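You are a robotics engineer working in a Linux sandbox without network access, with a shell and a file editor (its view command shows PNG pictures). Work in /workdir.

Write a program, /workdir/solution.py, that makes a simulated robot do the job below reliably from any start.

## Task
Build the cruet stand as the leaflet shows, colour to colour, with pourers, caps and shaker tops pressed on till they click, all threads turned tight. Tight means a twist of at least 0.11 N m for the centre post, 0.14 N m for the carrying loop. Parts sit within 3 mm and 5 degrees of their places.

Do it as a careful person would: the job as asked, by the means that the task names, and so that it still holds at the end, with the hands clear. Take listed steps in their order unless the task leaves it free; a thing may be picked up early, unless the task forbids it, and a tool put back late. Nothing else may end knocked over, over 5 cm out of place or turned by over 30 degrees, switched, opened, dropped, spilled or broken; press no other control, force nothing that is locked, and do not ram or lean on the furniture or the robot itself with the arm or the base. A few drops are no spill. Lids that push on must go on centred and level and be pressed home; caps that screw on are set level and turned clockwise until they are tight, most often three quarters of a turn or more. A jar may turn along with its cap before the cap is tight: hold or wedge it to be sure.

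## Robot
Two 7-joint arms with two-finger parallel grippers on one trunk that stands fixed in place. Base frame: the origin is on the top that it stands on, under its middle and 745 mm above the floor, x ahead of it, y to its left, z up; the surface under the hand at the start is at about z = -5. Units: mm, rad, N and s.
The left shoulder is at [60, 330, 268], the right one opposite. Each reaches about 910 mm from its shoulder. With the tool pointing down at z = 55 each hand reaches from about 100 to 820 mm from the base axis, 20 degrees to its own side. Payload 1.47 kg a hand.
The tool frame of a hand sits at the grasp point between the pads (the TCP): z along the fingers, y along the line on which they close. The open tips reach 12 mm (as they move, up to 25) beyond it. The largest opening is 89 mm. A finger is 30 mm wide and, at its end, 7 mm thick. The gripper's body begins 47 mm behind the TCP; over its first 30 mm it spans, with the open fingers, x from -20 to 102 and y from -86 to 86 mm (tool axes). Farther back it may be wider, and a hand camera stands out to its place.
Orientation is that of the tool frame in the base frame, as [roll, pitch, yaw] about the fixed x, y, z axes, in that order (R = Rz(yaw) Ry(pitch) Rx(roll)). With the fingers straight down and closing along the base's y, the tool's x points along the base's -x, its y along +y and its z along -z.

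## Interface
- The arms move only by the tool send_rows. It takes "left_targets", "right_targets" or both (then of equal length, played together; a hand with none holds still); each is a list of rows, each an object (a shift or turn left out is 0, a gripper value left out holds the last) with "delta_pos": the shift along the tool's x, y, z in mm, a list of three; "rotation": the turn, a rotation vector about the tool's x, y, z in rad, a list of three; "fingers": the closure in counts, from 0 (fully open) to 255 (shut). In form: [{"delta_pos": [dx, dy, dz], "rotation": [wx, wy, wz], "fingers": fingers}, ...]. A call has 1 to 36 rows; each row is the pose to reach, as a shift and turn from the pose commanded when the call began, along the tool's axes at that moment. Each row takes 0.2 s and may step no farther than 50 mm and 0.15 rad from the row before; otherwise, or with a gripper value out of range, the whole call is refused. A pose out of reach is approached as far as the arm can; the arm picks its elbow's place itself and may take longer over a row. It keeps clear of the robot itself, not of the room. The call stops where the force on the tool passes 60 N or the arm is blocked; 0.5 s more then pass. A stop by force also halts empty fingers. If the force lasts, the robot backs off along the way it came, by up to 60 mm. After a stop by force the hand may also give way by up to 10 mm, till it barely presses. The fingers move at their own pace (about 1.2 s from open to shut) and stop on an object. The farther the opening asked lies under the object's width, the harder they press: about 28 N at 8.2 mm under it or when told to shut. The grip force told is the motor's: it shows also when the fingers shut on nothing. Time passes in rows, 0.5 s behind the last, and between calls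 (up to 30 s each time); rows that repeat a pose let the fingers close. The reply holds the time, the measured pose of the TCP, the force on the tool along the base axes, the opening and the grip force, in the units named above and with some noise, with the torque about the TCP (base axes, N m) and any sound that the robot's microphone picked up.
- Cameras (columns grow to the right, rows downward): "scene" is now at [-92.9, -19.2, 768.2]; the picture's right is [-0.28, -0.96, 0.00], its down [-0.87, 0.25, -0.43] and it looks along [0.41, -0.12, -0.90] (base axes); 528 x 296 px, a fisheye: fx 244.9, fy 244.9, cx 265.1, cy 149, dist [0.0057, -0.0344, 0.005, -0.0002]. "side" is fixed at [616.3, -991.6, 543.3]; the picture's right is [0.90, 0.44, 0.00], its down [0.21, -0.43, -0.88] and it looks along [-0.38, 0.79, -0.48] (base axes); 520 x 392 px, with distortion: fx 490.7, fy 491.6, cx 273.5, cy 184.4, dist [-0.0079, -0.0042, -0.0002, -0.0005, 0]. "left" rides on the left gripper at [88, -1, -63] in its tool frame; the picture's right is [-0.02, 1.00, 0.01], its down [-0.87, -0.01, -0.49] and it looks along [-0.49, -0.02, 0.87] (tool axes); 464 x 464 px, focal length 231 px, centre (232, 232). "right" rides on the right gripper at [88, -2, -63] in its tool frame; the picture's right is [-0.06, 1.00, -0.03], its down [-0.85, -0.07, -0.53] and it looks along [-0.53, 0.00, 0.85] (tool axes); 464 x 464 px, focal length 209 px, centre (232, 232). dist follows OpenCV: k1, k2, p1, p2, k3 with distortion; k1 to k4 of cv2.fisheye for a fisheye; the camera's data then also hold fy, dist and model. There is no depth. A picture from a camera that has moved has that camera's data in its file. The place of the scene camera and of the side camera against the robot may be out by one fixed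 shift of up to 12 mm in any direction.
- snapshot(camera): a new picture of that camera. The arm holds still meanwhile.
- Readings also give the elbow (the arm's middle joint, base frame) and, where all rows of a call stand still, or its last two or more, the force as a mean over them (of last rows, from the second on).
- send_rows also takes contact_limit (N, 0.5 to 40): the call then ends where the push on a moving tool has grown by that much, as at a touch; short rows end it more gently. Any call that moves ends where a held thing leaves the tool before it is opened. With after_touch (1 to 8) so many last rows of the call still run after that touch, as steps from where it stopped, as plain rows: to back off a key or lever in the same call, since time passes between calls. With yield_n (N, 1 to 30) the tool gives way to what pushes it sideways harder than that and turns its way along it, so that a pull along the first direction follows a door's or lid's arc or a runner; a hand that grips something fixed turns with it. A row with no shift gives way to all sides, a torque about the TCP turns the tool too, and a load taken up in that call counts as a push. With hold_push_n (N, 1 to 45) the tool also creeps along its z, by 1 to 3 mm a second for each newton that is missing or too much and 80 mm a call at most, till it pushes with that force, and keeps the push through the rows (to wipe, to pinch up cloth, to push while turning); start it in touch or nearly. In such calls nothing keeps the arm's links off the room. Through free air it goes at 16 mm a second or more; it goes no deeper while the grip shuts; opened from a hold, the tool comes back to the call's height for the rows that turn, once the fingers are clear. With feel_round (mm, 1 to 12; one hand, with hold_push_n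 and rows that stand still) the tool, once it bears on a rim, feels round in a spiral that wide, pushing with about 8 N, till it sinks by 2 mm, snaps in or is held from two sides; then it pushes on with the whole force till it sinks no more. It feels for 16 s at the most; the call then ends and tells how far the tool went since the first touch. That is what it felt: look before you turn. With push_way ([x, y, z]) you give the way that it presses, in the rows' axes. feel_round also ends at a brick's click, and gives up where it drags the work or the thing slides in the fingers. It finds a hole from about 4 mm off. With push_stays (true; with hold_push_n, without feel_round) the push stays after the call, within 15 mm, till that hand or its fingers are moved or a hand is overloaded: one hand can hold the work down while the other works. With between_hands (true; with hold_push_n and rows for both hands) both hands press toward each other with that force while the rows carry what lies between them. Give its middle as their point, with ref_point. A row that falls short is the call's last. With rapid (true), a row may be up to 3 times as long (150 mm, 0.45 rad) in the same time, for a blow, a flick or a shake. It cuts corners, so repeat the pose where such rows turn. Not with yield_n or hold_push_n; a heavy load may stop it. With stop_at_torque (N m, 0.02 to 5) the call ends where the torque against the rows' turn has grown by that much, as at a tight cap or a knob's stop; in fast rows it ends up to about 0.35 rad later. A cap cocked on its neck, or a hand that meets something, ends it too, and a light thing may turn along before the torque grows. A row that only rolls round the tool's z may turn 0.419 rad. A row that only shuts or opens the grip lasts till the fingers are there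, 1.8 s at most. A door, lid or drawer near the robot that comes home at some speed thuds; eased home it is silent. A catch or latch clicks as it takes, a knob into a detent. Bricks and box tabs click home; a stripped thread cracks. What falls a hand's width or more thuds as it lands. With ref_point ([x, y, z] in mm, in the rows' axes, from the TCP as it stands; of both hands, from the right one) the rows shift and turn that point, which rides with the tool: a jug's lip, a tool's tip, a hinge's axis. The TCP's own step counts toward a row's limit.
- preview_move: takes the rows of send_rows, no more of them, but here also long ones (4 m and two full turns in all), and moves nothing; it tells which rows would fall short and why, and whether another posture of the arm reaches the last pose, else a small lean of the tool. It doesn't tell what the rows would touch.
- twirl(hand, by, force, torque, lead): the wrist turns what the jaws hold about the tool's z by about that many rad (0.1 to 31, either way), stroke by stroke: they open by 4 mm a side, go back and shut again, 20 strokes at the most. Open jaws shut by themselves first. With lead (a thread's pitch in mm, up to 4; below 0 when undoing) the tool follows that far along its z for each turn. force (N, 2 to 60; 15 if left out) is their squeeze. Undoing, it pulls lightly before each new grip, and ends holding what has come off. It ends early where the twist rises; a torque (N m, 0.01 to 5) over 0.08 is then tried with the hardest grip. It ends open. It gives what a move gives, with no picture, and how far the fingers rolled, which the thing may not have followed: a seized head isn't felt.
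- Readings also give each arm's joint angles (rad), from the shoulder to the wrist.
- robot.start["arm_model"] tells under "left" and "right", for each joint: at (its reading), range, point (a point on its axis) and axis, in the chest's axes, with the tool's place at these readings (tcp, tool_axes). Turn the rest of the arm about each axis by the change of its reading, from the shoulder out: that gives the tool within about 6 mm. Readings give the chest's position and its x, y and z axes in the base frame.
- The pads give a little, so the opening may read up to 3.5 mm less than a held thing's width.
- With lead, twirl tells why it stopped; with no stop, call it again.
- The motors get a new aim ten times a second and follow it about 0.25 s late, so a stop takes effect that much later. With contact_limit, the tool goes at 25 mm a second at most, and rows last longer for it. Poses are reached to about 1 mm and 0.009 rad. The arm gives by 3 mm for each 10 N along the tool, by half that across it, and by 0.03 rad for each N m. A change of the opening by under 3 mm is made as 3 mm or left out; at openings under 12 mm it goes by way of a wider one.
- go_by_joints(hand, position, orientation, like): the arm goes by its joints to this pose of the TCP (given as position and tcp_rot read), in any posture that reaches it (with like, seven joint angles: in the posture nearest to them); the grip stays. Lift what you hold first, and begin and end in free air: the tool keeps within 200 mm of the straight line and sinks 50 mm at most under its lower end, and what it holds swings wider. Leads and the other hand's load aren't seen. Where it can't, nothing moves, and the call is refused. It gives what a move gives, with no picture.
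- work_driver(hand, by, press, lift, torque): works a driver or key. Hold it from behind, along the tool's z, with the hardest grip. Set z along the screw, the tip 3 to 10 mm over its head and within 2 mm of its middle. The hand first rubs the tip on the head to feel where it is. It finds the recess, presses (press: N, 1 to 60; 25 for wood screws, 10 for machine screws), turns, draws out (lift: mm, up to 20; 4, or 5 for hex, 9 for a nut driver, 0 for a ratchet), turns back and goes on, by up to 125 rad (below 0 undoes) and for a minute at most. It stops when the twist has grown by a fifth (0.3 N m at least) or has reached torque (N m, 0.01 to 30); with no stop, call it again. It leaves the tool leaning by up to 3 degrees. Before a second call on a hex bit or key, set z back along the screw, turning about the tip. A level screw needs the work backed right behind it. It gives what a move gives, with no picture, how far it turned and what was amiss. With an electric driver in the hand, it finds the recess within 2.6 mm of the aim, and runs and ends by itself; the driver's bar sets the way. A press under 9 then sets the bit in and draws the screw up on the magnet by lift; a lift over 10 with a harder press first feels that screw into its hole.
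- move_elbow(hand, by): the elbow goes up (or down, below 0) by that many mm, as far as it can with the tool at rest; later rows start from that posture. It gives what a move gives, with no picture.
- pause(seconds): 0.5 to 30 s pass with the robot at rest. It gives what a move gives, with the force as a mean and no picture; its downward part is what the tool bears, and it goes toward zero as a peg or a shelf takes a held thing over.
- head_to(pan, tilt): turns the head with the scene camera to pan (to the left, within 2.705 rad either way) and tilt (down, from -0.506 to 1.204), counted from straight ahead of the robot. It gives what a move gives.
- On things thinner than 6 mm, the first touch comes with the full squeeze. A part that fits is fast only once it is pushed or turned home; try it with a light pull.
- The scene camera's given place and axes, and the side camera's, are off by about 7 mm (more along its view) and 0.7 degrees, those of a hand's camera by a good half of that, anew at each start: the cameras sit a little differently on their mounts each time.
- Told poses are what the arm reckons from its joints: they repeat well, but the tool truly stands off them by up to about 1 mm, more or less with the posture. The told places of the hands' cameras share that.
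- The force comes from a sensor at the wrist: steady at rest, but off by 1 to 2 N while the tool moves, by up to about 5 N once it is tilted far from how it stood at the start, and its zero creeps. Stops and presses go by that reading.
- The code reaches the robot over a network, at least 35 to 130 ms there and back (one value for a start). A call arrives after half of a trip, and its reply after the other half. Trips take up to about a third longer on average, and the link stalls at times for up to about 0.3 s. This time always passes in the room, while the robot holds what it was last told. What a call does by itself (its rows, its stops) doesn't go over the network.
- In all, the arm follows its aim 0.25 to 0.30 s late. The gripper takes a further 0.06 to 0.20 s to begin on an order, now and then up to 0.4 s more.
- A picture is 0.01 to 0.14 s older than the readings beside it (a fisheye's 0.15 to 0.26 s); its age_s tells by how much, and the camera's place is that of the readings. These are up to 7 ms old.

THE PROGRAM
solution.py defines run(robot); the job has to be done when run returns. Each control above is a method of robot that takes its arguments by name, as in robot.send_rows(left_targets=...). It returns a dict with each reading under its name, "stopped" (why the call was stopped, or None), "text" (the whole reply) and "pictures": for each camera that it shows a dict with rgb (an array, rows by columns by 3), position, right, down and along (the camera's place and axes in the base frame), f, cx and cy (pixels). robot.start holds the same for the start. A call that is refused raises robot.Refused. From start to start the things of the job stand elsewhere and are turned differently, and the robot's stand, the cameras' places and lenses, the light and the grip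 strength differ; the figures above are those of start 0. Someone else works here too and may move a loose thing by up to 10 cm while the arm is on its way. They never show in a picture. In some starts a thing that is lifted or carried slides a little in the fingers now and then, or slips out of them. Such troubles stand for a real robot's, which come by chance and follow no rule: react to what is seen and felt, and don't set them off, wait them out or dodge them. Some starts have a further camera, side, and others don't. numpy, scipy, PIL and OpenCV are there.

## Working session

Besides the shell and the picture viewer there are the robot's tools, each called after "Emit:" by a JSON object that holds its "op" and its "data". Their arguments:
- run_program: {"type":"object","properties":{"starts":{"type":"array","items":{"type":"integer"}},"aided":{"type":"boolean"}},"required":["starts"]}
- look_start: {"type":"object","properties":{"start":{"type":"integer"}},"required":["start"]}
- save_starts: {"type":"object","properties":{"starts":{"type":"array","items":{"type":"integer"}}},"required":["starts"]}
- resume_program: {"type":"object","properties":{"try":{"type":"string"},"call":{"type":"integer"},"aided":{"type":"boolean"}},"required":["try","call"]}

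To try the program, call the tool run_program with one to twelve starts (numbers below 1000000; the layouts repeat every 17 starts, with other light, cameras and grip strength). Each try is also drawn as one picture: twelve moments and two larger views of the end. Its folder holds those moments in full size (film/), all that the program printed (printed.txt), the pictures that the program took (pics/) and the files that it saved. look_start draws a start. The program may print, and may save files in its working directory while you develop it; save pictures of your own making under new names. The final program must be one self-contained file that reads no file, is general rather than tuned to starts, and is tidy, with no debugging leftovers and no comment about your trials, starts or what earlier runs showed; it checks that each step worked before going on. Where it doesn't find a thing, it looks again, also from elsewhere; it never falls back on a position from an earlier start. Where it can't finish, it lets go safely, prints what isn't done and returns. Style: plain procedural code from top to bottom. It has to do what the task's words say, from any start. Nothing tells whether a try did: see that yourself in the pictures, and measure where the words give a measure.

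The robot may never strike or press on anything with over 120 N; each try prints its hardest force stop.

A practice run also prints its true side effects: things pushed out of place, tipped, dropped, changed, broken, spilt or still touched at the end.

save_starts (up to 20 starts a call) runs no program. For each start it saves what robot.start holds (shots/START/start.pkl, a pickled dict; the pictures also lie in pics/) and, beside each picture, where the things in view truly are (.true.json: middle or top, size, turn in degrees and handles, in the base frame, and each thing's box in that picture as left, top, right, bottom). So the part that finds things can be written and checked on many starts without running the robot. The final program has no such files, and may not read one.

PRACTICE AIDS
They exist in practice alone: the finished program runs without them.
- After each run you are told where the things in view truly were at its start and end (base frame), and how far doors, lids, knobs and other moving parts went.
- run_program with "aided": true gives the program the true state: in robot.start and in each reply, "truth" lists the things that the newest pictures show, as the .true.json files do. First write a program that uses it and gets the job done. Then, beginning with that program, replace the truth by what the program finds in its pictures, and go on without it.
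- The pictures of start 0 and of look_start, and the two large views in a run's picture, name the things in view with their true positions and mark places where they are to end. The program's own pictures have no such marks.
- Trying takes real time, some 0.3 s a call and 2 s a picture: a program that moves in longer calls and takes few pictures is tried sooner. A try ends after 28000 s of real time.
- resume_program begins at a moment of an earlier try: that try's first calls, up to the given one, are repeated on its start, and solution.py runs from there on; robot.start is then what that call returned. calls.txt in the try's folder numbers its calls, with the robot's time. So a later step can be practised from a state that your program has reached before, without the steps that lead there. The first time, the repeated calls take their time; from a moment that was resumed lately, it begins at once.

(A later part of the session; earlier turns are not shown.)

```bash
cd /workdir/dev; cat p8_job.py p9_run.py
```

```text
# ---------------------------------------------------------------- the stand

# For each kind: the height of its seat over the wells' rims; and, over that seat, the height to which it is
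# carried, the one at which it meets a rim if it is off centre, and the most at which it rests once it is in.
SEATS = dict(post=(-4.6, 30, 12, 8), plate=(30.2, 124, 108, 9), sleeve=(41.2, 114, 97, 9), loop=(130.3, 26, 8.5, 7.5),
             cruet=(-4.6, 115, 38, 2.5), shaker=(-4.6, 115, 38, 2.5),
             pourer=(87.4, 28, 14, 7), cap=(107.4, 34, 19, 14), top=(66.5, 45, 7, 5.5))


def carrier_of(name):
    """The bottle on which a small part belongs."""
    return colour_of(name) + (' shaker' if kind_of(name) == 'top' else ' cruet')


def seat_of(name):
    kind, (p, R) = kind_of(name), W['base']
    height = p[2] + SEATS[kind][0]
    if kind in SMALL and carrier_of(name) in W['mounted']:
        bottle = W['parts'][carrier_of(name)]
        p = bottle['p'] + KINDS[kind_of(carrier_of(name))]['height'] * bottle['R'][:, 2]
    elif kind in BOTTLES + SMALL:
        p = p + R @ WELLS[colour_of(name)]
    return np.r_[p[:2], height]


def refit(name, p, R, views, reach, twist=0.0):
    """Finds an upright thing again near a pose, at the same height: (merit, p, R)."""
    kind = kind_of(name)
    axes = [turn(UP, yaw) @ R for yaw in np.arange(-twist, twist + 0.01, 0.04)]
    _, p, R = best_poses(name, grid(p + KINDS[kind]['middle'] * R[:, 2], reach, reach, 1.5).reshape(-1, 3), axes, views, 1)[0]
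    p, R, _ = fit(KINDS[kind]['shape'], p, R, views, [3, 3, 0.3, 1e-4, 1e-4, 0.1], 0.1 if name == 'base' else 1.0)
    return merit(name, p, R, views), p, R


def move_stand(before, after):
    """Lets the base and all that it bears follow one of its parts from one pose to another."""
    R = after[1] @ before[1].T
    shift = after[0] - R @ before[0]
    W['base'] = (R @ W['base'][0] + shift, R @ W['base'][1])
    for name in W['mounted']:
        W['parts'][name] = dict(p=R @ W['parts'][name]['p'] + shift, R=R @ W['parts'][name]['R'])


def plate_turn(R):
    """By how much the rings of a plate with these axes are turned off the wells."""
    return wrap(6 * (bearing(R[:, 0]) - bearing(W['base'][1][:, 0]))) / 6


def find_stand(views):
    """Corrects the stand's pose, and the plate's turn on it."""
    views = without(views, [b for name in W['mounted'] if name != 'plate' for b in part_blocks(name)])
    laden = any(kind_of(name) in BOTTLES for name in W['mounted'])
    if views and not laden:
        score, p, R = refit('base', *W['base'], views, 9, 0.4)
        if score < 0.4:
            _, rough_p, rough_R = find_base(views)
            score, p, R = max((score, p, R), refit('base', np.r_[rough_p[:2], p[2]], rough_R, views, 9, 0.2), key=lambda f: f[0])
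        log('base', score, p - W['base'][0], np.degrees(bearing(R[:, 0])))  # DEV
        if score > 0.25:
            move_stand(W['base'], (np.r_[p[:2], W['base'][0][2]], R))
    if 'plate' in W['mounted']:
        plate = W['parts']['plate']
        score, p, R = refit('plate', plate['p'], plate['R'], views, 6, 0.12 if laden else 0.52)
        if score < 0.3:
            score, p, R = max((score, p, R), refit('plate', plate['p'], plate['R'], views, 24, 0.4), key=lambda f: f[0])
        log('plate', score, p - W['base'][0], np.degrees(bearing(R[:, 0])))  # DEV
        if score > 0.25 and not laden:
            W['parts']['plate'] = dict(p=p, R=R)
        elif score > 0.25:
            # Bottles turn the plate toward the wells. Little of it shows between them, so beyond that only a plain shift counts.
            before = plate_turn(plate['R'])
            plate['R'] = turn(UP, np.clip(plate_turn(R), *sorted((0, before))) - before) @ plate['R']
            if max(np.hypot(*(p - plate['p'] + (R - plate['R']) @ at)[:2]) for at in WELLS.values()) > 2.5:
                move_stand((plate['p'], plate['R']), (np.r_[p[:2], plate['p'][2]], R))


def stack_of(name):
    """The mounted parts of a part's colour, from the bottle up."""
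    return [other for other in W['mounted'] if colour_of(other) == colour_of(name) and kind_of(other) in BOTTLES + SMALL]


def leaning(bottle, height, lean):
    """The point at a height over the wells' rims on the axis of a bottle that leans in its ring."""
    pivot = np.r_[seat_of(bottle)[:2], W['base'][0][2] + 22]
    return pivot + (height - 22) * lean[:, 2] + 14 * np.hypot(*lean[:2, 2]) * UP


def lean_of(bottle, views):
    """The turn by which a bottle, with what it bears, leans in its ring; None unless the views plainly show one."""
    names = stack_of(bottle)
    leans = [np.eye(3)] + [turn(heading(way), tilt) for tilt in (0.12, 0.18, 0.24, 0.3, 0.36) for way in np.arange(0, 6.28, 0.065 / tilt)]
    shifts, scores = grid([0, 0, 0], 3, 3, 1.5).reshape(-1, 3), []
    for lean in leans:
        middles = [leaning(bottle, SEATS[kind_of(name)][0] + KINDS[kind_of(name)]['middle'], lean) for name in names]
        scores.append(np.mean([match(kind_of(name), middle + shifts, lean, views) for name, middle in zip(names, middles)], 0).max())
    log('lean', bottle, scores[0], max(scores[1:]), leans[1 + np.argmax(scores[1:])][:, 2])  # DEV
    return leans[np.argmax(scores)] if max(scores) > max(scores[0] + 0.05, 0.24) else None


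def set_upright(hand, bottle, lean):
    """Takes a leaning bottle by its topmost part and turns it back."""
    upright = {name: W['parts'][name] for name in stack_of(bottle)}
    W['parts'].update({name: dict(p=leaning(bottle, SEATS[kind_of(name)][0], lean), R=lean) for name in upright})
    head = stack_of(bottle)[-1]
    goal = leaning(bottle, SEATS[kind_of(head)][0] + 1.5, np.eye(3))
    plan = plan_grip(head, hand, upright_goals(goal), 10)
    if np.isfinite(plan['cost']) and grasp(head, plan):
        hand = plan['hand']
        feel_to(hand, *tool_for(hand, goal, lean.T @ held_pose(hand)[1]), 6, 3.0)
        let_go(hand)
    W['parts'].update(upright)


def look_at_stand(hand, name):
    """Two views of a part's seat. They correct the stand's pose, and a bottle that leans there is set upright."""
    kind, stack = kind_of(name), stack_of(name)
    for tries_left in (2, 1, 0):
        target = np.r_[seat_of(name)[:2], W['base'][0][2] + min(SEATS[kind][0] + KINDS[kind]['middle'], 90)]
        in_line = [other for other in W['mounted'] if np.linalg.norm((seat_of(other) - target)[:2]) < 10]
        views = look_round(hand, target, 170 if kind in SMALL else 200, 2, in_line)
        find_stand(views)
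        lean = lean_of(stack[0], views) if stack and tries_left else None
        if lean is None:
            return views
        set_upright(hand, stack[0], lean)


def inspect(hand, name, least=0.25):
    """Tells whether a mounted part sits in its place. One that doesn't, at a second look either, no longer counts as mounted."""
    kind = kind_of(name)
    for eye in (hand, other_hand(hand)):
        views = look_at_stand(eye, name)
        _, p, R = refit(name, seat_of(name), turn(UP, bearing(W['parts'][name]['R'][:, 0])), views, 4.5, 1.6 * (name == 'loop'))
        p, R, _ = fit(KINDS[kind]['shape'], p, R, views, [3, 3, 3, 0.004, 0.004, 0.2])
        score, off = outline_merit(kind, p, R, views), p - seat_of(name)
        log('INSPECT', name, score, off, np.degrees(np.arccos(R[2, 2])), [v['n'] for v in views])  # DEV
        if score > least and np.hypot(*off[:2]) < 6.5 and abs(off[2]) < (7 if name in TWISTS else 3.6):
            W['parts'].update({other: dict(p=np.r_[p[:2], W['parts'][other]['p'][2]], R=np.eye(3)) for other in stack_of(name)})
            W['parts'][name] = dict(p=p, R=R)
            return True
    W['mounted'].remove(name)
    W['done'] = [other for other in W['done'] if other != name]
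    return False


# ---------------------------------------------------------------- setting, pressing and turning

# Where a part is tried in turn, in steps from its seat along the pads and across them.
POKES = [(0, 0), (-1, 0), (1, 0), (0, 1), (0, -1), (-2, 0), (2, 0), (-1, -1), (1, 1), (-1, 1), (1, -1),
         (0, 2), (0, -2), (-3, 0), (3, 0)]


def ring_offset(name):
    """How far the plate's ring stands off the well of a bottle."""
    plate, seat = W['parts']['plate'], seat_of(name)
    return min(((plate['p'] + plate['R'] @ at - seat) * [1, 1, 0] for at in WELLS.values()), key=np.linalg.norm)


def set_in(hand, p, R):
    """Lowers the held part onto its seat; where it meets a rim, it tries again a little to the side."""
    name = W['held'][hand]['name']
    _, rise, entry, rest = SEATS[kind_of(name)]
    at, axes = tool_for(hand, p, R)
    across = unit(axes[:, 1] * [1, 1, 0])
    lead_in, pokes = (ring_offset(name), POKES[:5] + POKES[:1]) if kind_of(name) in BOTTLES else (np.zeros(3), POKES)
    if name == 'loop':
        # It sinks onto its stud by so little that the stud's top is felt first, beside the hole.
        beside = at - 7 * unit(axes[:, 2] * [1, 1, 0] + 0.01 * np.cross(across, UP))
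        slide(hand, beside + (entry + 8) * UP, axes, step=12)
        rest, pokes = min(feel_to(hand, beside - 6 * UP, axes, 4, 3.0) - 6.55, entry + 5), POKES[:5] + POKES
        log('NOTE stud', round(rest + 0.55, 1))  # DEV
        slide(hand, beside + (max(rest, entry) + 6) * UP, axes, step=12)
    heights = []
    for x, y in pokes:
        aim = at + 2.2 * (x * np.cross(across, UP) + y * across)
        slide(hand, np.r_[(aim + lead_in)[:2], W['aim'][hand][0][2]], axes)
        if np.linalg.norm(lead_in) > 1 and feel_to(hand, aim + lead_in + 22 * UP, axes, 4, 4.0) < 2:
            feel_to(hand, aim + 12 * UP, axes, 4, 3.0)
        height = feel_to(hand, aim - 6 * UP, axes, 4, 3.0) - 6
        log('poke', x, y, height, lead_in)  # DEV
        if not holds(hand) or -5 < height < rest:
            return holds(hand)
        if not -5 < height < entry + 10:
            break
        heights.append(height)
        if len(heights) == 5 and name == 'loop':
            rest = max(rest, np.median(heights) - 1.2)
        # A bottle that rests equally high wherever it is tried has slid in the fingers.
        if len(heights) == 5 and kind_of(name) in BOTTLES and np.median(heights) - min(heights) < 0.8:
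            rest = 9
        slide(hand, np.r_[W['aim'][hand][0][:2], at[2] + max(height, entry) + 5], axes, step=12)
    slide(hand, np.r_[W['aim'][hand][0][:2], at[2] + max(height + 5, rise)], axes, step=12)
    return False


def reach_for(hands, name, at, R, cost, width):
    """Brings an empty hand to 35 mm before the best of some tool poses at a part. Gives the hand and that pose."""
    p = np.stack([at - 35 * R[:, :, 2], at], 1)
    cost = cost + gap_cost(*path_gaps(p, R, width, obstacles([name])))
    cost[path_gaps(p, R, width, part_blocks(name))[1] < 3] = np.inf
    for hand in hands:
        q, total = reach_cost(hand, p, R, cost, 48, joints(hand))
        for k in np.argsort(total)[:min(3, np.isfinite(total).sum())]:
            set_opening(hand, width)
            if park(other_hand(hand)) and travel(hand, q[k]):
                return hand, at[k], R[k]
    return None, None, None


def align_plate():
    """While the plate's rings stand off the wells, the finger tips go into a ring, over to its well, and spread there."""
    hand = nearer_hand(W['base'][0])
    for _ in range(3):
        plate = W['parts']['plate']
        angle, rings = plate_turn(plate['R']), np.array([plate['R'] @ at for at in WELLS.values()] * 2)
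        if abs(angle) < 0.035:
            return
        R = np.array([tool_axes(bearing(ring), tilt) for ring, tilt in zip(rings, np.repeat([-0.25, -0.4], 6))])
        tips = np.r_[plate['p'][:2], seat_of('plate')[2] - 5] + rings
        hand, at, R = reach_for((hand, other_hand(hand)), 'plate', tips - tip_reach(0) * R[:, :, 2], R, np.repeat([0, 2], 6), 0)
        if not hand:
            return
        if feel_to(hand, at, R, 4) < 2:
            # Under the loop the plate is stiff, and the arm gives a little.
            feel_to(hand, at + (60 * angle + 2 * np.sign(angle) * ('loop' in W['mounted'])) * R[:, 1], R, 8, 2.0)
            set_opening(hand, 24)
        draw_off(hand, 0, 35)
        look_at_stand(hand, 'plate')


# For each small part: the height at which the finger tips press it, and their opening as they come down.
PRESSES = dict(pourer=(20, 13), cap=(23, 0), top=(13, 0))


def push_home(hand, most, lowest):
    """Pushes down, harder and harder and giving way to the side, till a click is heard or the tool gets too low; then eases off."""
    idle = force(hand)
    for _ in range(24):
        push = force(hand) - idle
        if W['clicked'] or push[2] > most or tool_pose(hand)[0][2] < lowest:
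            break
        if slide(hand, W['aim'][hand][0] + np.clip(0.25 * push, -1.5, 1.5) * [1, 1, 0] - 2 * UP, step=4)['stopped']:
            break
    slide(hand, tool_pose(hand)[0], step=6)


def press_on(hand, name):
    """Presses a part home. Where the grip can't give enough force, the finger tips press on its middle."""
    if hand in W['held']:
        push_home(hand, 46, (tool_pose(hand)[0] + seat_of(name) - held_pose(hand)[0])[2] - 2.5)
        let_go(hand)
    if W['clicked']:
        return True
    height, width = PRESSES[kind_of(name)]
    tilts = np.repeat([0, -0.12, -0.25], 24)
    R = np.array([tool_axes(k * np.pi / 12, tilt) for k, tilt in enumerate(tilts)])
    at = seat_of(name) + height * UP - tip_reach(width) * R[:, :, 2] - 10 * (tilts < 0)[:, None] * R[:, :, 0]
    hand, at, R = reach_for((hand, other_hand(hand)), name, at, R, -12 * tilts, width)
    if not hand:
        return False
    if 0.5 < feel_to(hand, at - 5 * UP, R, 4, 3.0) < 20:
        log('press touch', tool_pose(hand)[0] - at)  # DEV
        set_opening(hand, 0)
        push_home(hand, 50, at[2] - 5)
    set_opening(hand, 1.7 * width)
    slide(hand, W['aim'][hand][0] + 55 * UP, R, step=15)
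    return W['clicked']


# For each thread: the twist that counts as tight (N m).
TWISTS = dict(post=0.11, loop=0.14)


def twist(hand, angle, step, push, **options):
    """Turns the tool clockwise about the upright, pushing down so that the base doesn't turn along. True if the torque stopped it."""
    down, count = -W['aim'][hand][1][2], max(int(np.ceil(angle / step)), 1)
    rows = [dict(rotation=(down * angle * (k + 1) / count).tolist()) for k in range(count)]
    reply = W['robot'].send_rows(**{hand + '_targets': rows}, hold_push_n=push, push_way=down.tolist(), **options)
    return 'torque' in (take_reply(hand, reply, None)['stopped'] or '')


def run_down(hand, name, width):
    """Spins a thread down from above, with a new grip after each half turn, till it binds."""
    q, (p, R) = joints(hand), tool_pose(hand)
    clockwise = np.sign(forward(hand, q)[3][0, 6] @ -UP)
    for _ in range(dict(post=11, loop=18)[name]):
        set_opening(hand, width)
        roll = (clockwise * q[6] + bearing(R[:, 0]) - bearing(tool_pose(hand)[1][:, 0]) + 2.8) % np.pi - 2.8
        axes = tool_axes(bearing(R[:, 0]) + clockwise * q[6] - roll)
        if not swing_to(hand, inverse(hand, p, axes, np.r_[q[:6], clockwise * roll], 5)[0][0]):
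            break
        set_opening(hand, 0)
        if opening(hand) < 2:
            break
        gripped_at = tool_pose(hand)[0]
        if twist(hand, min(2.6 - roll, np.pi), 0.16, 6, stop_at_torque=0.06):
            return True
        # A hand that is off the thread's axis is drawn toward that axis as it turns.
        p = p + np.clip((tool_pose(hand)[0] - gripped_at) / 2, -1.5, 1.5) * [1, 1, 0]
    return False


def tighten(hand, name, ahead):
    """Grips a part whose axis lies ahead of the TCP, and turns it on in small steps till it is well tight or the pads slip."""
    def felt():
        return W['reply'][hand + '_wrist_torque'][2] - ahead / 1000 * np.cross(tool_pose(hand)[1][:, 2], force(hand))[2]

    twists = [felt()]
    set_opening(hand, 0)
    for k in range(14 if opening(hand) > 2 else 0):
        twist(hand, 0.05, 0.025, 12 + k, ref_point=[0, 0, ahead])
        twists.append(felt())
        log('twist', twists[-1] - twists[0])  # DEV
        if np.mean(twists[-2:]) - twists[0] > TWISTS[name] + 0.08:
            return True
    return sum(felt_twist - twists[0] > TWISTS[name] + 0.04 for felt_twist in twists) > 3


def screw_on(hand, name):
    """Screws the post or the loop down and tight. The post is too thin above to take the last twist, so that is given low down."""
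    width, height = dict(post=(30, 108), loop=(53, 47))[name]
    part = W['parts'][name]
    if name == 'post' and hand in W['held'] and tool_pose(hand)[1][2, 2] < -0.999:
        del W['held'][hand]
    else:
        if hand in W['held']:
            let_go(hand)
            W['parts'][name] = part
        yaws = bearing(part['R'][:, 1]) + np.arange(0, 6.28, KINDS[name].get('period', np.pi / 4))
        R = np.array([tool_axes(yaw) for yaw in yaws])
        hand, at, R = reach_for((hand, other_hand(hand)), name, np.tile(part['p'] + height * UP, (len(R), 1)), R, 0 * yaws, width)
        if not hand:
            return False
        if feel_to(hand, at, R, 5) > 4:
            draw_off(hand, width, 70)
            return False
    tight = run_down(hand, name, width)
    set_opening(hand, width)
    tight = tight and (name == 'post' or tighten(hand, name, 0))
    draw_off(hand, width, 70)
    if tight and name == 'post':
        R = np.array([tool_axes(k * np.pi / 12, tilt) for tilt in (-0.62, -0.7) for k in range(24)])
        hand, at, R = reach_for((hand, other_hand(hand)), name, seat_of(name) + 22 * UP - 16 * R[:, :, 2], R, np.zeros(48), 32)
        if not hand:
            return False
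        tight = feel_to(hand, at, R, 5) < 4 and tighten(hand, name, 16)
        draw_off(hand, 32, 40)
    return tight
# ---------------------------------------------------------------- the job

def move_aside(hand, name, most):
    """Moves a part to a free spot. False if there is no grip for that which costs less than most."""
    for rest, count in ((0, 1), (1, 1), (0, 8), (1, 8))[:2 if np.isfinite(most) else 4]:
        for spare in spare_goals(name, rest, count, most):
            plan = plan_grip(name, hand, spare, 30, True)
            if plan['cost'] < most:
                if take(name, plan):
                    put_down(plan['hand'], spare)
                return True
    return False


def pick(name):
    """Measures a part and takes it; gives the hand. If it lies awkwardly, it is only moved, or else a part that hems it in."""
    known = name in W['parts'] and 'lost' not in W['parts'][name]
    hand = known and plan_to_seat(name, nearer_hand(middle_of(name)))['hand']
    if not (hand and measure(hand, name)):
        if not find_again(name):
            return None
        hand = nearer_hand(middle_of(name))
    plan = plan_to_seat(name, hand)
    if plan['cost'] > 10 + min(len(W['tried']), 4) and move_aside(hand, name, plan['cost'] - 4):
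        return None
    if np.isfinite(plan['cost']):
        return plan['hand'] if take(name, plan) else None
    loose = sorted((np.linalg.norm(middle_of(other) - middle_of(name)), other) for other in W['parts'] if other not in W['mounted'])
    for distance, other in loose[1:4]:
        if distance < 160 and measure(hand, other) and move_aside(hand, other, np.inf):
            break
    return None


def place(hand, name):
    """Sets the held part on its seat and keeps hold of it. If it sits badly in the hand or doesn't go there, it is laid down."""
    if not check_grip(hand):
        put_down(hand, [])
        return False
    goal = bring(hand, seat_goals(name), SEATS[kind_of(name)][1])
    if goal and check_grip(hand) and set_in(hand, *goal):
        p, R = held_pose(hand)
        W['parts'][name] = dict(p=np.r_[seat_of(name)[:2], p[2]], R=R)
        W['mounted'].append(name)
        W['tried'].clear()
        return True
    if goal:
        slide(hand, W['aim'][hand][0] + 35 * UP, step=15)
    put_down(hand, sum(spare_goals(name, count=3), []) if holds(hand) else [], 60)
    if goal and stack_of(name):
        inspect(hand, stack_of(name)[-1])
    elif goal:
        look_at_stand(hand, name)
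    return False


def mount(name):
    """One try at a part: sets it in its place unless it is there, fastens it, and looks at the outcome."""
    kind, hand = kind_of(name), nearer_hand(W['base'][0])
    W['clicked'] = False
    if name not in W['mounted']:
        if 'plate' in W['mounted'] and W['mounted'][-1] in ('sleeve', 'loop'):
            align_plate()
        hand = pick(name)
        if not (hand and place(hand, name)):
            return
    fast = True
    if name in TWISTS:
        fast = screw_on(hand, name)
    elif kind in SMALL:
        fast = press_on(hand, name)
    elif hand in W['held']:
        let_go(hand)
    # A bare neck or spout looks a little like the part that goes on it, so without a click that has to show plainly.
    if inspect(hand, name, 0.37 if kind in SMALL and not fast else 0.25) and fast:
        W['done'].append(name)


def needed_for(name):
    """The parts that have to be done before a part can go on."""
    if kind_of(name) == 'cap':
        return [colour_of(name) + ' pourer']
    return [carrier_of(name)] if kind_of(name) in SMALL else PARTS[:min(PARTS.index(name), 4)]


def build():
    """Mounts all that is missing, step by step. A part that fails is tried again after the others of its step."""
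    for kinds in (('post',), ('plate',), ('sleeve',), ('loop',), BOTTLES, ('pourer',), ('cap',), ('top',)):
        for name in 2 * [name for name in PARTS if kind_of(name) in kinds]:
            for _ in range(6):
                if name not in W['done'] and all(other in W['done'] for other in needed_for(name)):
                    log('==', name, _)  # DEV
                    mount(name)
                if name not in W['parts']:
                    break


def run(robot):
    begin(robot)
    try:
        if survey():
            build()
            log('== review')  # DEV
            for stack in (stack_of(colour) for colour in COLOURS):
                if stack:
                    inspect(nearer_hand(seat_of(stack[-1])), stack[-1])
            build()
    except robot.Refused as refusal:
        print('The robot refused a move:', refusal)
    for hand in list(W['held']):
        put_down(hand, [])
    for hand in HANDS:
        park(hand)
    undone = [name for name in PARTS if name not in W['done']]
    print('Not done: ' + ', '.join(undone) if undone else 'The cruet stand is built.')
```

```bash
cd /workdir/runs/065_start506; python - <<'E'
L=[l.split() for l in open('calls.txt')]
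run=0
for i,l in enumerate(L):
    if l[3]=='send_rows': run+=1
    else:
        if run>=10: print('calls',L[i-run][0],'-',L[i-1][0],'t',L[i-run][1],L[i-1][1],'n',run)
        run=0
E
grep -v "s send_rows$\|s go_by_joints$\|s snapshot$" calls.txt | head; cd /workdir/dev; cat res.sh; cat devlog.py | head -80
```

```text
calls 108 - 126 t 235.9 255.9 n 19
calls 149 - 167 t 296.5 316.3 n 19
calls 247 - 256 t 430.8 441.1 n 10
calls 311 - 324 t 607.6 625.2 n 14
calls 392 - 432 t 729.1 780.5 n 41
calls 501 - 543 t 893.0 953.3 n 43
calls 583 - 621 t 1007.0 1061.2 n 39
calls 682 - 725 t 1149.8 1210.8 n 44
calls 749 - 787 t 1245.3 1299.8 n 39
calls 826 - 863 t 1355.7 1410.2 n 38
calls 898 - 935 t 1456.9 1513.8 n 38
calls 960 - 988 t 1554.7 1608.2 n 29
calls 1013 - 1039 t 1648.0 1695.8 n 27
calls 1064 - 1089 t 1735.2 1783.5 n 26
calls 1114 - 1139 t 1827.7 1878.0 n 26
calls 1164 - 1189 t 1922.5 1971.2 n 26
calls 1214 - 1240 t 2011.1 2060.5 n 27
calls 1265 - 1282 t 2103.2 2136.6 n 18
calls 1305 - 1369 t 2168.1 2236.9 n 65
calls 1492 - 1506 t 2421.6 2439.3 n 15
calls 1621 - 1632 t 2615.2 2628.7 n 12
calls 1636 - 1647 t 2635.8 2646.5 n 12
calls 1677 - 1689 t 2691.0 2704.6 n 13
calls 1694 - 1706 t 2712.3 2724.2 n 13
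calls 1732 - 1745 t 2761.1 2775.8 n 14
calls 1749 - 1762 t 2783.0 2795.6 n 14
calls 1811 - 1828 t 2872.9 2891.5 n 18
calls 1833 - 1853 t 2899.3 2918.5 n 21
calls 1888 - 1906 t 2983.4 3004.6 n 19
calls 1955 - 1984 t 3086.0 3118.7 n 30
#!/bin/bash
# res.sh RUN SNAP 'python statements': dev build that resumes there; prints the call number
(sed '/^def run(/,$d' p9_run.py; cat devres.py; printf '\n\ndef run(robot):\n    resume(robot, "%s", %s)\n' $1 $2; echo "$3" | sed 's/^/    /') > /tmp/last.py; ./build.sh /tmp/last.py
grep snapshot ../runs/$1/calls.txt | sed -n "$2p"


import time as _time, sys as _sys, pickle as _pickle, copy as _copy  # DEV
np.set_printoptions(suppress=True, linewidth=250, precision=2)  # DEV
_LOG = {'n': 0, 't0': _time.time()}  # DEV


def log(*a):  # DEV
    if 'f' not in _LOG:  # DEV
        _LOG['f'] = open('log.txt', 'w')  # DEV
    a = [round(float(x), 2) if isinstance(x, (float, np.floating)) else x for x in a]  # DEV
    print('[%.1f %d]' % (W.get('reply', {}).get('t', 0), _time.time() - _LOG['t0']), *a, file=_LOG['f'], flush=True)  # DEV


def log_reply(hand, r, aim):  # DEV
    skip = ('t:', 'left_', 'right_', 'chest', 'head ', 'stops so far', 'left joints allow', 'right joints allow')  # DEV
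    p, R = tool_pose(hand)  # DEV
    log('   .', hand, p, 'e', None if aim is None else p - aim[0], 'F', force(hand), 'T', np.array(r[hand + '_wrist_torque']), 'w', opening(hand), r[hand + '_grip_force'], *[l for l in r['text'].split('\n') if not l.startswith(skip)])  # DEV


def keep(view, picture, truth=None):  # DEV
    _LOG['n'] += 1  # DEV
    view['n'] = _LOG['n']  # DEV
    state = {k: W[k] for k in W if k not in ('robot', 'reply', 'arm', 'views')}  # DEV
    state['reply'] = {k: v for k, v in W['reply'].items() if k not in ('pictures', 'text', 'arm_model')}  # DEV
    with open('views.pkl', 'ab') as f:  # DEV
        _pickle.dump(dict(hand=view['hand'], picture={k: v for k, v in picture.items() if k != 'rgb'}, state=state, truth=truth), f)  # DEV
    log('   snap', _LOG['n'], view['hand'])  # DEV
```

```bash
cd /workdir/dev; cat p7_grip.py
```

```text
# ---------------------------------------------------------------- planning a grip

# For each kind: the height at which it is taken, its width there, how far the tips go past that point,
# and the tool's leans against its axis (degrees; below 0 the camera's side is lowered) with their costs.
SMALL_LEANS = {0: 0, -20: 0, -29: 1.5, -35: 0.5, -45: 0, -60: 0.7, -75: 2.5, 60: 2, 75: 2.5, 90: 4}
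BOTTLE_LEANS = {-20: 0, -30: 0.3, -45: 1, -60: 3, 45: 2, 60: 3, 75: 4, 85: 5}
GRIPS = dict(post=(106, 12, 20, {0: 0, -45: 5, -60: 5, -75: 5, 75: 6}), plate=(2, 29.2, 6.5, {0: 0, -10: 3}),
             sleeve=(72, 23, 14, {0: 0, -20: 0.7, 20: 0.7, -45: 3, -60: 4, -75: 5, 75: 6}),
             loop=(10, 26, 3.5, {-45: 0.3, -52: 0, -60: 0, -68: 1.5, -76: 4}),
             cruet=(64, 39.4, 13, BOTTLE_LEANS), shaker=(57, 40, 12, BOTTLE_LEANS),
             pourer=(17, 24.6, 8, SMALL_LEANS), cap=(16, 19, 7, SMALL_LEANS), top=(7, 42.6, 6, {-15: 0, -20: 0.5, -27: 2, -45: 6}))
RING_GRIP = (34.5, 41, 9, {0: 0, -20: 1})
NECK = (0, 95.5, 21, 6)


def grip_for(name):
    """A part that lies is taken less deep. A loop that stands is taken by its ring, as the ground leaves no room beside its hub."""
    height, width, depth, leans = GRIPS[kind_of(name)]
    if W['parts'][name]['R'][2, 2] < 0.7:
        return height, width, min(depth, 0.4 * width), leans
    return RING_GRIP if name == 'loop' else GRIPS[kind_of(name)]


def spots_on(name, any_way):
    """Where a part may be gripped: a skew of the grip about the upright, and the height, the width and the depth there.

    With any_way, a part that is hemmed in may also be taken askew, by its ends (a skew of a quarter turn) or by its neck."""
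    kind, (height, width, depth, _) = kind_of(name), grip_for(name)
    length, lies = KINDS[kind]['height'], abs(W['parts'][name]['R'][2, 2]) < 0.7
    skews = [1, -1, 4, -4, 2, -2, 3, -3] if kind in ('pourer', 'cap') else [4, -4] if kind == 'shaker' and lies else []
    others = [(skew, length / 2, np.cos(skew) * width + abs(np.sin(skew)) * (length if abs(skew) > 1 else 25), depth)
              for skew in np.pi / 8 * np.array(skews)]
    return [(0, height, width, depth)] + ([NECK] if kind == 'cruet' and lies else others) * any_way


def way_back(kind):
    """How far the tool has to stand back from its grip to be clear of the part."""
    height, _, depth, _ = GRIPS[kind]
    return 35 if kind == 'loop' else max(35, KINDS[kind]['height'] - height + depth + 14)


def path_gaps(p, R, width, blocks):
    """The least free space of the fingers and of the rest of the hand on paths (paths x places) of the tool."""
    gap = tool_gaps(p.reshape(-1, 3), np.repeat(R, p.shape[1], 0), hand_balls(width), blocks).reshape(*p.shape[:2], -1).min(1)
    return gap[:, :FINGER_BALLS].min(1), gap[:, FINGER_BALLS:].min(1)


def gap_cost(fingers, body):
    return np.where((fingers > 0.5) & (body > 3), 0.4 * np.maximum(6 - fingers, 0) + 0.2 * np.maximum(15 - body, 0), np.inf)


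def reach_cost(hand, p, R, cost, most, coming_from):
    """Adds the arm's cost to those of the cheapest paths; gives the postures at their starts, too."""
    q, total = np.zeros((len(p), 7)), np.full(len(p), np.inf)
    some = np.argsort(cost)[:min(most, np.isfinite(cost).sum())]
    if len(some):
        q[some], total[some] = find_postures(hand, p[some], np.repeat(R[some, None], p.shape[1], 1), obstacles(), coming_from)
    return q, total + cost


def grips_on(name, spot, any_way):
    """The tool's poses that grip a part at a spot as it rests: places, axes, costs and leans.

    With any_way, a lying part may also be taken such that it can't be stood up."""
    kind, part, info = kind_of(name), W['parts'][name], KINDS[kind_of(name)]
    (skew, height, width, depth), leans = spot, grip_for(name)[3]
    frame, by_corners = part['R'], kind in SMALL or kind in ('post', 'sleeve') and part['R'][2, 2] < 0.7
    rows = [(part['p'], tool_axes(0), np.inf, 0)]
    if 'period' not in info:
        frame = turn(UP, bearing(frame[:, 2])) @ turn([0, 1, 0], np.arccos(np.clip(frame[2, 2], -1, 1)))
    if frame[2, 2] < -0.7:
        # What stands on its head is taken such that it can be laid on its side.
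        height, leans, by_corners = 6.5, {-122: 0, -126: 0, 144: 0, 148: 0}, kind == 'top'
    elif any_way and frame[2, 2] < 0.7:
        leans = {**leans, -100: 4, 100: 4, -113: 4.5, -125: 5, 125: 5, -135: 5.5}
    for lean, cost in leans.items():
        for spin in np.arange(0, 6.28, info.get('period', np.pi / 12)):
            R = turn(UP, skew) @ frame @ tool_axes(spin, np.radians(lean))
            # The plate is taken through two neighbouring rings; upright, the hand has the hub on its camera's side.
            point = height * UP + (52 if lean else -52) * (kind == 'plate') * heading(spin)
            # Pads that lie across a cap or a pourer are set high, or they would land on what it goes on.
            point += 6.5 * UP * (dict(cap=55, pourer=80).get(kind, 95) < abs(lean) < 95 and not skew)
            # A part that lies low is held by the pads' lower corners. They have to miss the loop's ring and a cruet's shoulder.
            aside = 11.5 * np.sign(lean) if kind == 'loop' and abs(lean) > 30 else 14 * R[2, 0] * R[2, 2] * by_corners
            on_pad = [-10 * np.sign(lean) if spot == NECK else aside, 0, tip_reach(width) - depth]
            if R[2, 2] < -0.45 and abs(R[2, 1]) < (0.75 if spot == NECK else 0.55):
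                rows.append((part['p'] + frame @ point - R @ on_pad, R, cost + 6 * abs(R[2, 1]), lean))
                if abs(lean) > 90 and height > 50 and spot != NECK:
                    # A long part that is only to be moved may be taken near its foot, too.
                    rows.append((rows[-1][0] - 36 * frame[:, 2], R, rows[-1][2] + 1, lean))
    return [np.array(column) for column in zip(*rows)]


def ways_to_take(name, spot, any_way):
    """The grips on a part with the tool's paths (approach, grip, lifted): paths, axes, openings, costs and leans."""
    (at, R, cost, lean), (skew, _, width, depth) = grips_on(name, spot, any_way), spot
    for tried_p, tried_R in W['tried']:
        cost += 5 * (np.linalg.norm(at - tried_p, axis=1) < 20) * np.exp(4 * ((R * tried_R).sum((1, 2)) - 3))
    # By an arm's foot, fingers that are wide open get farther in, and the part is drawn out the way that they came.
    by_foot = min(block_distance(b, middle_of(name)) for b in foot_zones()) < 50
    lift, ways = 10 * UP - 40 * R[:, :, 2] if by_foot else 0 * at + 40 * UP, []
    for play, more in ((min(12, 88 - width), 0), (7, 1.5), (88 - width, 1))[:2 + by_foot]:
        p = at[:, None] + np.stack([-way_back(kind_of(name)) * R[:, :, 2], -12 * R[:, :, 2], 0 * at, lift], 1)
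        low = np.full(len(p), True)
        for _ in range(9):
            low[low] = np.minimum(*(path_gaps(p[low, 2:3], R[low], width + extra, ground_blocks())[0] for extra in (0, play))) < 1.5
            if not low.any():
                break
            p[low] += UP
        for _ in range(6 * (by_foot or skew != 0)):
            hemmed = path_gaps(p[:, 2:3], R, width + play, foot_zones() + W['leaflet'])[0] < 1.5
            p[hemmed] -= R[hemmed, None, :, 2] * [1, 1, 0] * (1 if by_foot else 1.7)
        short = ((at - p[:, 2]) * R[:, :, 2]).sum(1) / max(depth, 6)
        # The fingers go in by touch, so they may brush the cloth, and at need the leaflet.
        fingers = path_gaps(p, R, width + play, standing_blocks([name, 'cloth'] + ['leaflet'] * int(abs(skew) > 1)) + foot_zones())[0]
        low |= short > (1.2 if name == 'plate' else 0.65)
        more += gap_cost(fingers, path_gaps(p, R, width + play, obstacles([name]))[1]) + np.where(low, np.inf, 6 * short ** 2)
        ways.append((p, R, np.full(len(p), width + play), cost + more, lean))
    return [np.concatenate(column) for column in zip(*ways)]


def seat_in_hand(name, spot, p, R):
    """How a part sits in the hand once the fingers shut on a spot of it in a pose: the pads square it and centre it."""
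    kind, part = kind_of(name), W['parts'][name]
    axis = R.T @ part['R'][:, 2]
    by_ends = abs(axis[1]) > 0.8
    length = KINDS[kind]['height']
    height, width = (length / 2, length) if by_ends else NECK[1:3] if spot == NECK else grip_for(name)[:2]
    axes = Rot.from_rotvec(np.cross(axis, unit(axis * ([0, 1, 0] if by_ends else [1, 0, 1])))).as_matrix() @ R.T @ part['R']
    if 'period' not in KINDS[kind]:
        axes = axes @ turn(UP, bearing(axes[0 if by_ends else 1]))
    return dict(name=name, p=((part['p'] - p) @ R + height * axis) * [1, 0, 1] - height * axes[:, 2], R=axes, width=width)


def ways_to_put(hand, grip, goals, rise, coming_from):
    """For goals (p, R) of a gripped part: the postures rise above them, and the costs."""
    R = np.array([goal_R @ grip['R'].T for _, goal_R in goals])
    at = np.array([goal_p for goal_p, _ in goals]) - R @ grip['p']
    p = np.stack([at + rise * UP, at + rise / 2 * UP, at, at - way_back(kind_of(grip['name'])) * R[:, :, 2]], 1)
    fingers, body = path_gaps(p, R, grip['width'] + 8, obstacles([grip['name']]))
    drop = np.array([goal_p[2] - goals[0][0][2] for goal_p, _ in goals])
    q, cost = reach_cost(hand, p, R, gap_cost(fingers, body) + 0.45 * drop, 36, coming_from)
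    # A wrist that has to flip over on the way swings the part far round.
    return q, cost + 2 * np.maximum(np.abs(q[:, 4] - coming_from[4]) - 1.5, 0)


def plan_grip(name, first, goals, rise, any_way=False):
    """The cheapest way to take a part such that the same hand, best the one given first, can set it to one of the goals."""
    best = dict(hand=first, cost=np.inf)
    for spot in spots_on(name, any_way):
        if best['cost'] < 7:
            break
        p, R, width, cost, lean = ways_to_take(name, spot, any_way)
        cost += 2 * (spot[0] != 0) + 2 * (abs(spot[0]) > 0.5) + 6 * (spot == NECK)
        for hand in (first, other_hand(first)):
            q, total = reach_cost(hand, p, R, cost + 1.0 * (hand != first), 48, joints(hand))
            for k in sorted((np.argmin(np.where(lean == value, total, np.inf)) for value in set(lean[np.isfinite(total)])), key=total.item):
                if total[k] < best['cost']:
                    whole = total[k] + ways_to_put(hand, seat_in_hand(name, spot, p[k, 2], R[k]), goals, rise, q[k])[1].min()
                    if whole < best['cost']:
                        best = dict(hand=hand, path=p[k], R=R[k], q=q[k], width=width[k], spot=spot, cost=whole)
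                        best['note'] = (hand, int(lean[k]), 'neck' if spot == NECK else round(float(spot[0]), 1), round(float(cost[k]), 1), round(float(total[k]), 1), round(float(whole), 1))  # DEV
    log('grip', name, best.get('note'), best.get('q'))  # DEV
    return best


def spare_goals(name, rest=0, count=1, most=np.inf):
    """Sets of poses, one for each free spot of the board, in which a part rests and can be taken to its seat for less than most."""
    info, part, found = KINDS[kind_of(name)], W['parts'][name], []
    tilt, height = info['rests'][rest]
    places = on_board(grid([50, 0, BOARD_TOP + height], 130, 400, 25)).reshape(-1, 3)
    room = np.min([block_distance(b, places) + (60 if b['half'][2] < 14 and b['radius'] < 30 else 0)
                   for b in standing_blocks([name]) + ground_blocks()[2:]], axis=0)
    worth = np.minimum(room, 125) - 0.06 * np.linalg.norm(places - [400, 0, 0], axis=1)
    for _ in range(3):
        place = places[worth.argmax()]
        worth[np.linalg.norm(places - place, axis=1) < 90] = -np.inf
        for yaw in bearing(W['arm'][nearer_hand(place)]['point'][0] - place) + np.array([0, 0.9, -0.9, 1.8, -1.8]):
            if sum(cost < 5 for cost, _ in found) < count:
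                R = turn(UP, yaw) @ turn([0, 1, 0], tilt)
                W['parts'][name] = dict(p=place - info['middle'] * R[:, 2], R=R)
                found.append((plan_to_seat(name, nearer_hand(place))['cost'], W['parts'][name]))
    W['parts'][name] = part
    drops, period = (1, 4, 7, 11) if kind_of(name) in SMALL + ('plate', 'loop') else (1,), info.get('period', np.pi / 12)
    return [[goal for drop in drops for goal in upright_goals(pose['p'] + drop * UP, period, pose['R'])]
            for cost, pose in sorted(found, key=lambda f: f[0])[:count] if cost < most]


def upright_goals(p, period=np.pi / 12, R=np.eye(3)):
    return [(p, R @ turn(UP, yaw)) for yaw in np.arange(0, 6.28, period)]


def seat_goals(name):
    return upright_goals(seat_of(name), np.pi / 3 if name == 'plate' else np.pi / 18, W['base'][1])


def plan_to_seat(name, hand):
    return plan_grip(name, hand, seat_goals(name), SEATS[kind_of(name)][1])


# ---------------------------------------------------------------- measuring and taking

def fit_part(name, p, R, views, loose=False):
    """Refines a part's pose: (merit, p, R). Unless loose, one that rests on a flat foot or a straight side keeps its tilt."""
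    kind = kind_of(name)
    tilt = 0.2 if loose or kind in ('plate', 'pourer', 'loop') else 0.002
    grey = 0.3 if kind in SMALL and colour_of(name) != 'black' else 1.0
    p, R, _ = fit(KINDS[kind]['shape'], p, R, views, [8, 8, 0.6 + 20 * tilt, tilt, tilt, 0.3], grey)
    return merit(name, p, R, views), p, R


def locate(name, middle, views):
    """A part's pose near a point: (merit, p, R). If it doesn't plainly rest on the ground, it may on an edge or on another thing."""
    places = grid(middle, 14, 14, 1.5).reshape(-1, 3)
    best = fit_part(name, *search(name, places, views, 1)[0][1:], views)
    if best[0] < 0.48:
        _, p, R = max((search(name, places, views, 1, lift)[0] for lift in (-8, -4, 0, 4, 8, 14)), key=lambda f: f[0])
        other = fit_part(name, p, R, views, True)
        best = other if other[0] > best[0] + 0.06 else best
    return best


# For each hollow kind: the radius within which its ends are judged, and how unevenly a closed end is shaded at the most.
HOLLOWS = dict(cap=(5.5, 0.04), top=(16.5, 0.08))


def hole_shows(kind, p, R, views):
    """Over 0 if a hollow part is open at its lower end: an open end is shaded unevenly, a closed one evenly."""
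    radius, most = HOLLOWS[kind]
    disc, shifts = (grid([0, 0, 0], half, half, step).reshape(-1, 3) for half, step in ((radius, 0.5), (1.5, 1.5)))
    disc, total = disc[np.linalg.norm(disc, axis=1) < radius], 0
    for view in views:
        for end, sign in ((p, 1), (p + KINDS[kind]['height'] * R[:, 2], -1)):
            facing = -sign * R[:, 2] @ unit(camera(view)[0] - end)
            if facing > 0.25:
                grey = sample(cv2.GaussianBlur(view['rgb'].mean(2), (0, 0), 1), project(view, (disc[:, None] + shifts) @ R.T + end))
                uneven = (grey - (disc + UP) @ np.linalg.lstsq(disc + UP, grey, rcond=None)[0]).std(0) / (grey.mean(0) + 10)
                total += sign * facing ** 2 * np.log(uneven.min() / most + 0.01)
                log('   end', sign, facing, 100 * uneven.min())  # DEV
    return total


def off_cloth(name):
    """If the cloth may hang over a part: some level directions in which that lies open."""
    middle = middle_of(name)
    near = [b for b in W['cloth'] if block_distance(b, middle) < 45 and kind_of(name) in SMALL]
    away = sum(unit((middle - b['middle']) * [1, 1, 0]) * (45 - block_distance(b, middle)) for b in near)
    return [turn(UP, yaw) @ unit(away) for yaw in (-0.7, 0, 0.7) if near]


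def mistaken(name, p, R, views):
    """True if the views plainly show another loose bottle in a bottle's pose. The two then change places."""
    loose = [other for other in PARTS if kind_of(other) in BOTTLES and other not in W['mounted']]
    score, other = max((merit(other, p, R, views), other) for other in loose)
    if other == name or score < 0.42:
        return False
    log('NOTE mistaken', name, other, score)  # DEV
    W['parts'][name], W['parts'][other] = W['parts'].get(other, W['parts'][name]), dict(p=p, R=R)
    return True


def measure(hand, name):
    """Looks at a part from close by and corrects its pose. False if it isn't where it was."""
    kind, middle, axis = kind_of(name), middle_of(name), W['parts'][name]['R'][:, 2]
    distance = dict(plate=230, post=230, cruet=180, shaker=170, sleeve=160).get(kind, 150)
    sides = ([axis, -axis] if kind in HOLLOWS and abs(axis[2]) < 0.7 else []) + off_cloth(name)
    views = [look(hand, middle, 105, lambda way, R: 25 * (1 - way @ unit(side + 0.6 * UP)), [name]) for side in sides]
    views = [view for view in views if view]
    views = look_round(hand, middle, distance, 2 + (kind in ('post', 'loop', 'cap')) - len(views), [name], views=views)
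    if not views:
        return False
    score, p, R = locate(name, middle, views)
    shift = (p + KINDS[kind]['middle'] * R[:, 2] - middle) * [1, 1, 0]
    if np.linalg.norm(shift) > 10:
        score, p, R = max((score, p, R), locate(name, middle + 1.5 * shift, views), key=lambda f: f[0])
    if kind in HOLLOWS and hole_shows(kind, p, R, views) < 0:
        score, p, R = fit_part(name, p + KINDS[kind]['height'] * R[:, 2], R * [1, -1, -1], views)
    log('measured', name, 0.0, score, 0.0, p, R[:, 2], p + KINDS[kind]['middle'] * R[:, 2] - middle, [v['n'] for v in views])  # DEV
    # The board's wooden strips look a little like a sleeve that lies.
    if kind in BOTTLES and mistaken(name, p, R, views) or score < (0.42 if name == 'sleeve' else 0.33):
        return False
    W['parts'][name] = dict(p=p, R=R)
    return True


def find_again(name):
    """Looks for a part that isn't where it was: round that place, under the cloth's rim, then all over the table from several sides."""
    last, tried = ground(middle_of(name) if name in W['parts'] else W['base'][0]), []
    rounds = [(last, 3, 0.4, 0.22)] + [(ground(b['middle']), 5, 1.0, 0.2) for b in W['cloth'][:1] if kind_of(name) in SMALL]
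    for spot, count, slant, least in rounds + [(None, 0, 0.0, 0.22), (None, 0, 0.6, 0.17), (None, 0, -0.6, 0.14)]:
        W['parts'].pop(name, None)
        W['unseen'] = [block(last, [0, 0, KINDS[kind_of(name)]['height']], 900)]
        views = look_round(nearer_hand(spot), spot, 240, count, ['cloth'], slant) if count else scan_table(slant)
        W['unseen'] = []
        places = grid(spot, 150, 150, 3) if count else table_places()
        for score, p, R in search_between(name, places, views, 6)[:3] if views else ():
            log('again', name, slant, score, p)  # DEV
            W['parts'][name] = dict(p=p, R=R)
            if score > (0.37 if any(np.linalg.norm(middle_of(name) - place) < 15 for place in tried) else least):
                tried.append(middle_of(name))
                if measure(nearer_hand(p), name):
                    return True
    W['parts'].pop(name, None)
    return False


def holds(hand):
    return abs(opening(hand) + 1 - W['held'][hand]['width']) < 4.5


def grasp(name, plan):
    """Shuts the fingers on a part as planned. False if it has gone, or if the grip fails."""
    hand, part, (above, _, at, _) = plan['hand'], W['parts'][name], plan['path']
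    set_opening(hand, plan['width'])
    W['tried'].append((at, plan['R']))
    if not (park(other_hand(hand)) and travel(hand, plan['q'])):
        return False
    score = match(kind_of(name), grid(middle_of(name), 4, 4, 1).reshape(-1, 3), part['R'], [snap(hand)]).max()
    log('grip', name, plan['note'])  # DEV
    log('still there', name, score)  # DEV
    if score < 0.22 and not off_cloth(name):
        return False
    # The plate's rings are so thin that the tips go down till they touch what it rests on.
    deeper = max(at[2] - tip_reach(plan['width']) - part['p'][2] + 4, 0) if name == 'plate' else 0
    if feel_to(hand, at - deeper * UP, plan['R'], 5) < 3 + deeper:
        set_opening(hand, 0)
        W['held'][hand] = seat_in_hand(name, plan['spot'], *tool_pose(hand))
        if plan['spot'][0] and 15 < opening(hand) < plan['width'] - 2:
            W['held'][hand]['width'] = opening(hand) + 1
        if holds(hand):
            return True
        del W['held'][hand]
    log('NOTE grip failed', opening(hand), np.linalg.norm(tool_pose(hand)[0] - at))  # DEV
    set_opening(hand, plan['width'] + 4)
    slide(hand, above + max(tool_pose(hand)[0][2] - at[2], 0) * UP, step=20)
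    return False


def take(name, plan):
    """Picks a part up as planned. False unless it is then in the hand."""
    hand = plan['hand']
    if not grasp(name, plan):
        return False
    slide(hand, plan['path'][3], step=20)
    if not holds(hand):
        del W['held'][hand]
        draw_off(hand, plan['width'] + 6, way_back(kind_of(name)))
    return hand in W['held']


def check_grip(hand):
    """Looks whether the held part sits in the fingers as it was taken. A little slide downward is allowed for."""
    grip, view, (p, R) = W['held'][hand], snap(hand), tool_pose(hand)
    kind, taken = kind_of(grip['name']), grip.setdefault('taken', grip['p'])
    middle = taken + KINDS[kind]['middle'] * grip['R'][:, 2]
    # How far off the part is hardly shows, so that is left free.
    down, ray = unit(-R[2] * [1, 0, 1]), unit(middle - CAMERA_AT)
    shifts = grid([4, 0, 0], 8, 8, 0.5).reshape(-1, 3)[:, :2]
    views = [dict(view, place=(view['place'] - p) @ R, axes=R.T @ view['axes'])]
    scores = match(kind, middle + shifts @ [down, ray], grip['R'], views)
    best = max(scores.max(), match(kind, middle + grid([0, 0, 0], 2.5, 2.5, 0.5).reshape(-1, 3)[:, [0, 2, 1]], grip['R'], views).max())
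    slid = shifts[np.argmax(scores - 0.002 * (shifts ** 2).sum(1)), 0]
    log('in hand', grip['name'], slid, best)  # DEV
    grip['p'] = taken + slid * down * (slid > 2 and abs(down @ ray) < 0.92)
    return best > 0.23


def held_pose(hand):
    p, R = tool_pose(hand)
    return p + R @ W['held'][hand]['p'], R @ W['held'][hand]['R']


def bring(hand, goals, rise):
    """Carries the held part to rise above the best of the goals. Gives that goal, or None."""
    q, cost = ways_to_put(hand, W['held'][hand], goals, rise, joints(hand))
    for k in np.tile(np.argsort(cost)[:np.isfinite(cost).sum()], 3)[:5]:
        if holds(hand) and travel(hand, q[k]) and holds(hand):
            return goals[k]
        if holds(hand):
            edge_up(hand, 170)
    return None


def tool_for(hand, p, R):
    """The tool's pose that puts the held part in a pose."""
    axes = R @ W['held'][hand]['R'].T
    return p - axes @ W['held'][hand]['p'], axes


def draw_off(hand, width, way):
    """Opens the fingers, lifts them off whatever they rest on, and draws them back."""
    set_opening(hand, width)
    p, R = W['aim'][hand]
    slide(hand, p + 3 * UP)
    slide(hand, p + 3 * UP - way * R[:, 2], step=20)


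def let_go(hand):
    """Leaves the held part where it is. If it is seen to come along with the fingers, it is set back and they open wider."""
    (p, R), (at, axes) = held_pose(hand), tool_pose(hand)
    grip = W['held'].pop(hand)
    kind = kind_of(grip['name'])
    W['parts'][grip['name']] = dict(p=p, R=R)
    middles = grid(middle_of(grip['name']), 3, 3, 1).reshape(-1, 3)
    for wider in (0, 6, 12):
        if wider:
            feel_to(hand, at, axes, 4)
        draw_off(hand, grip['width'] + dict(cap=14, plate=18).get(kind, 8) + wider, way_back(kind))
        views = [snap(hand)]
        stays, clings = (match(kind, middles + shift, R, views).max() for shift in (0, tool_pose(hand)[0] - at))
        log('NOTE clings' if clings > stays else 'left', kind, stays, clings)  # DEV
        if clings < max(stays + 0.1, 0.38 if kind in SMALL else 0.25):
            break


def put_down(hand, goals, rise=30):
    """Sets the held part down at the best of the goals, or else under the hand. One that has slipped out is noted as lost."""
    goal = bring(hand, goals, rise) if goals and holds(hand) else None
    if holds(hand):
        p, R = tool_for(hand, *goal) if goal else (ground(tool_pose(hand)[0]), tool_pose(hand)[1])
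        feel_to(hand, p - UP, R, 4, 3.0)
        let_go(hand)
    else:
        p, R = held_pose(hand)
        W['parts'][W['held'].pop(hand)['name']] = dict(p=ground(p), R=np.eye(3), lost=True)
```

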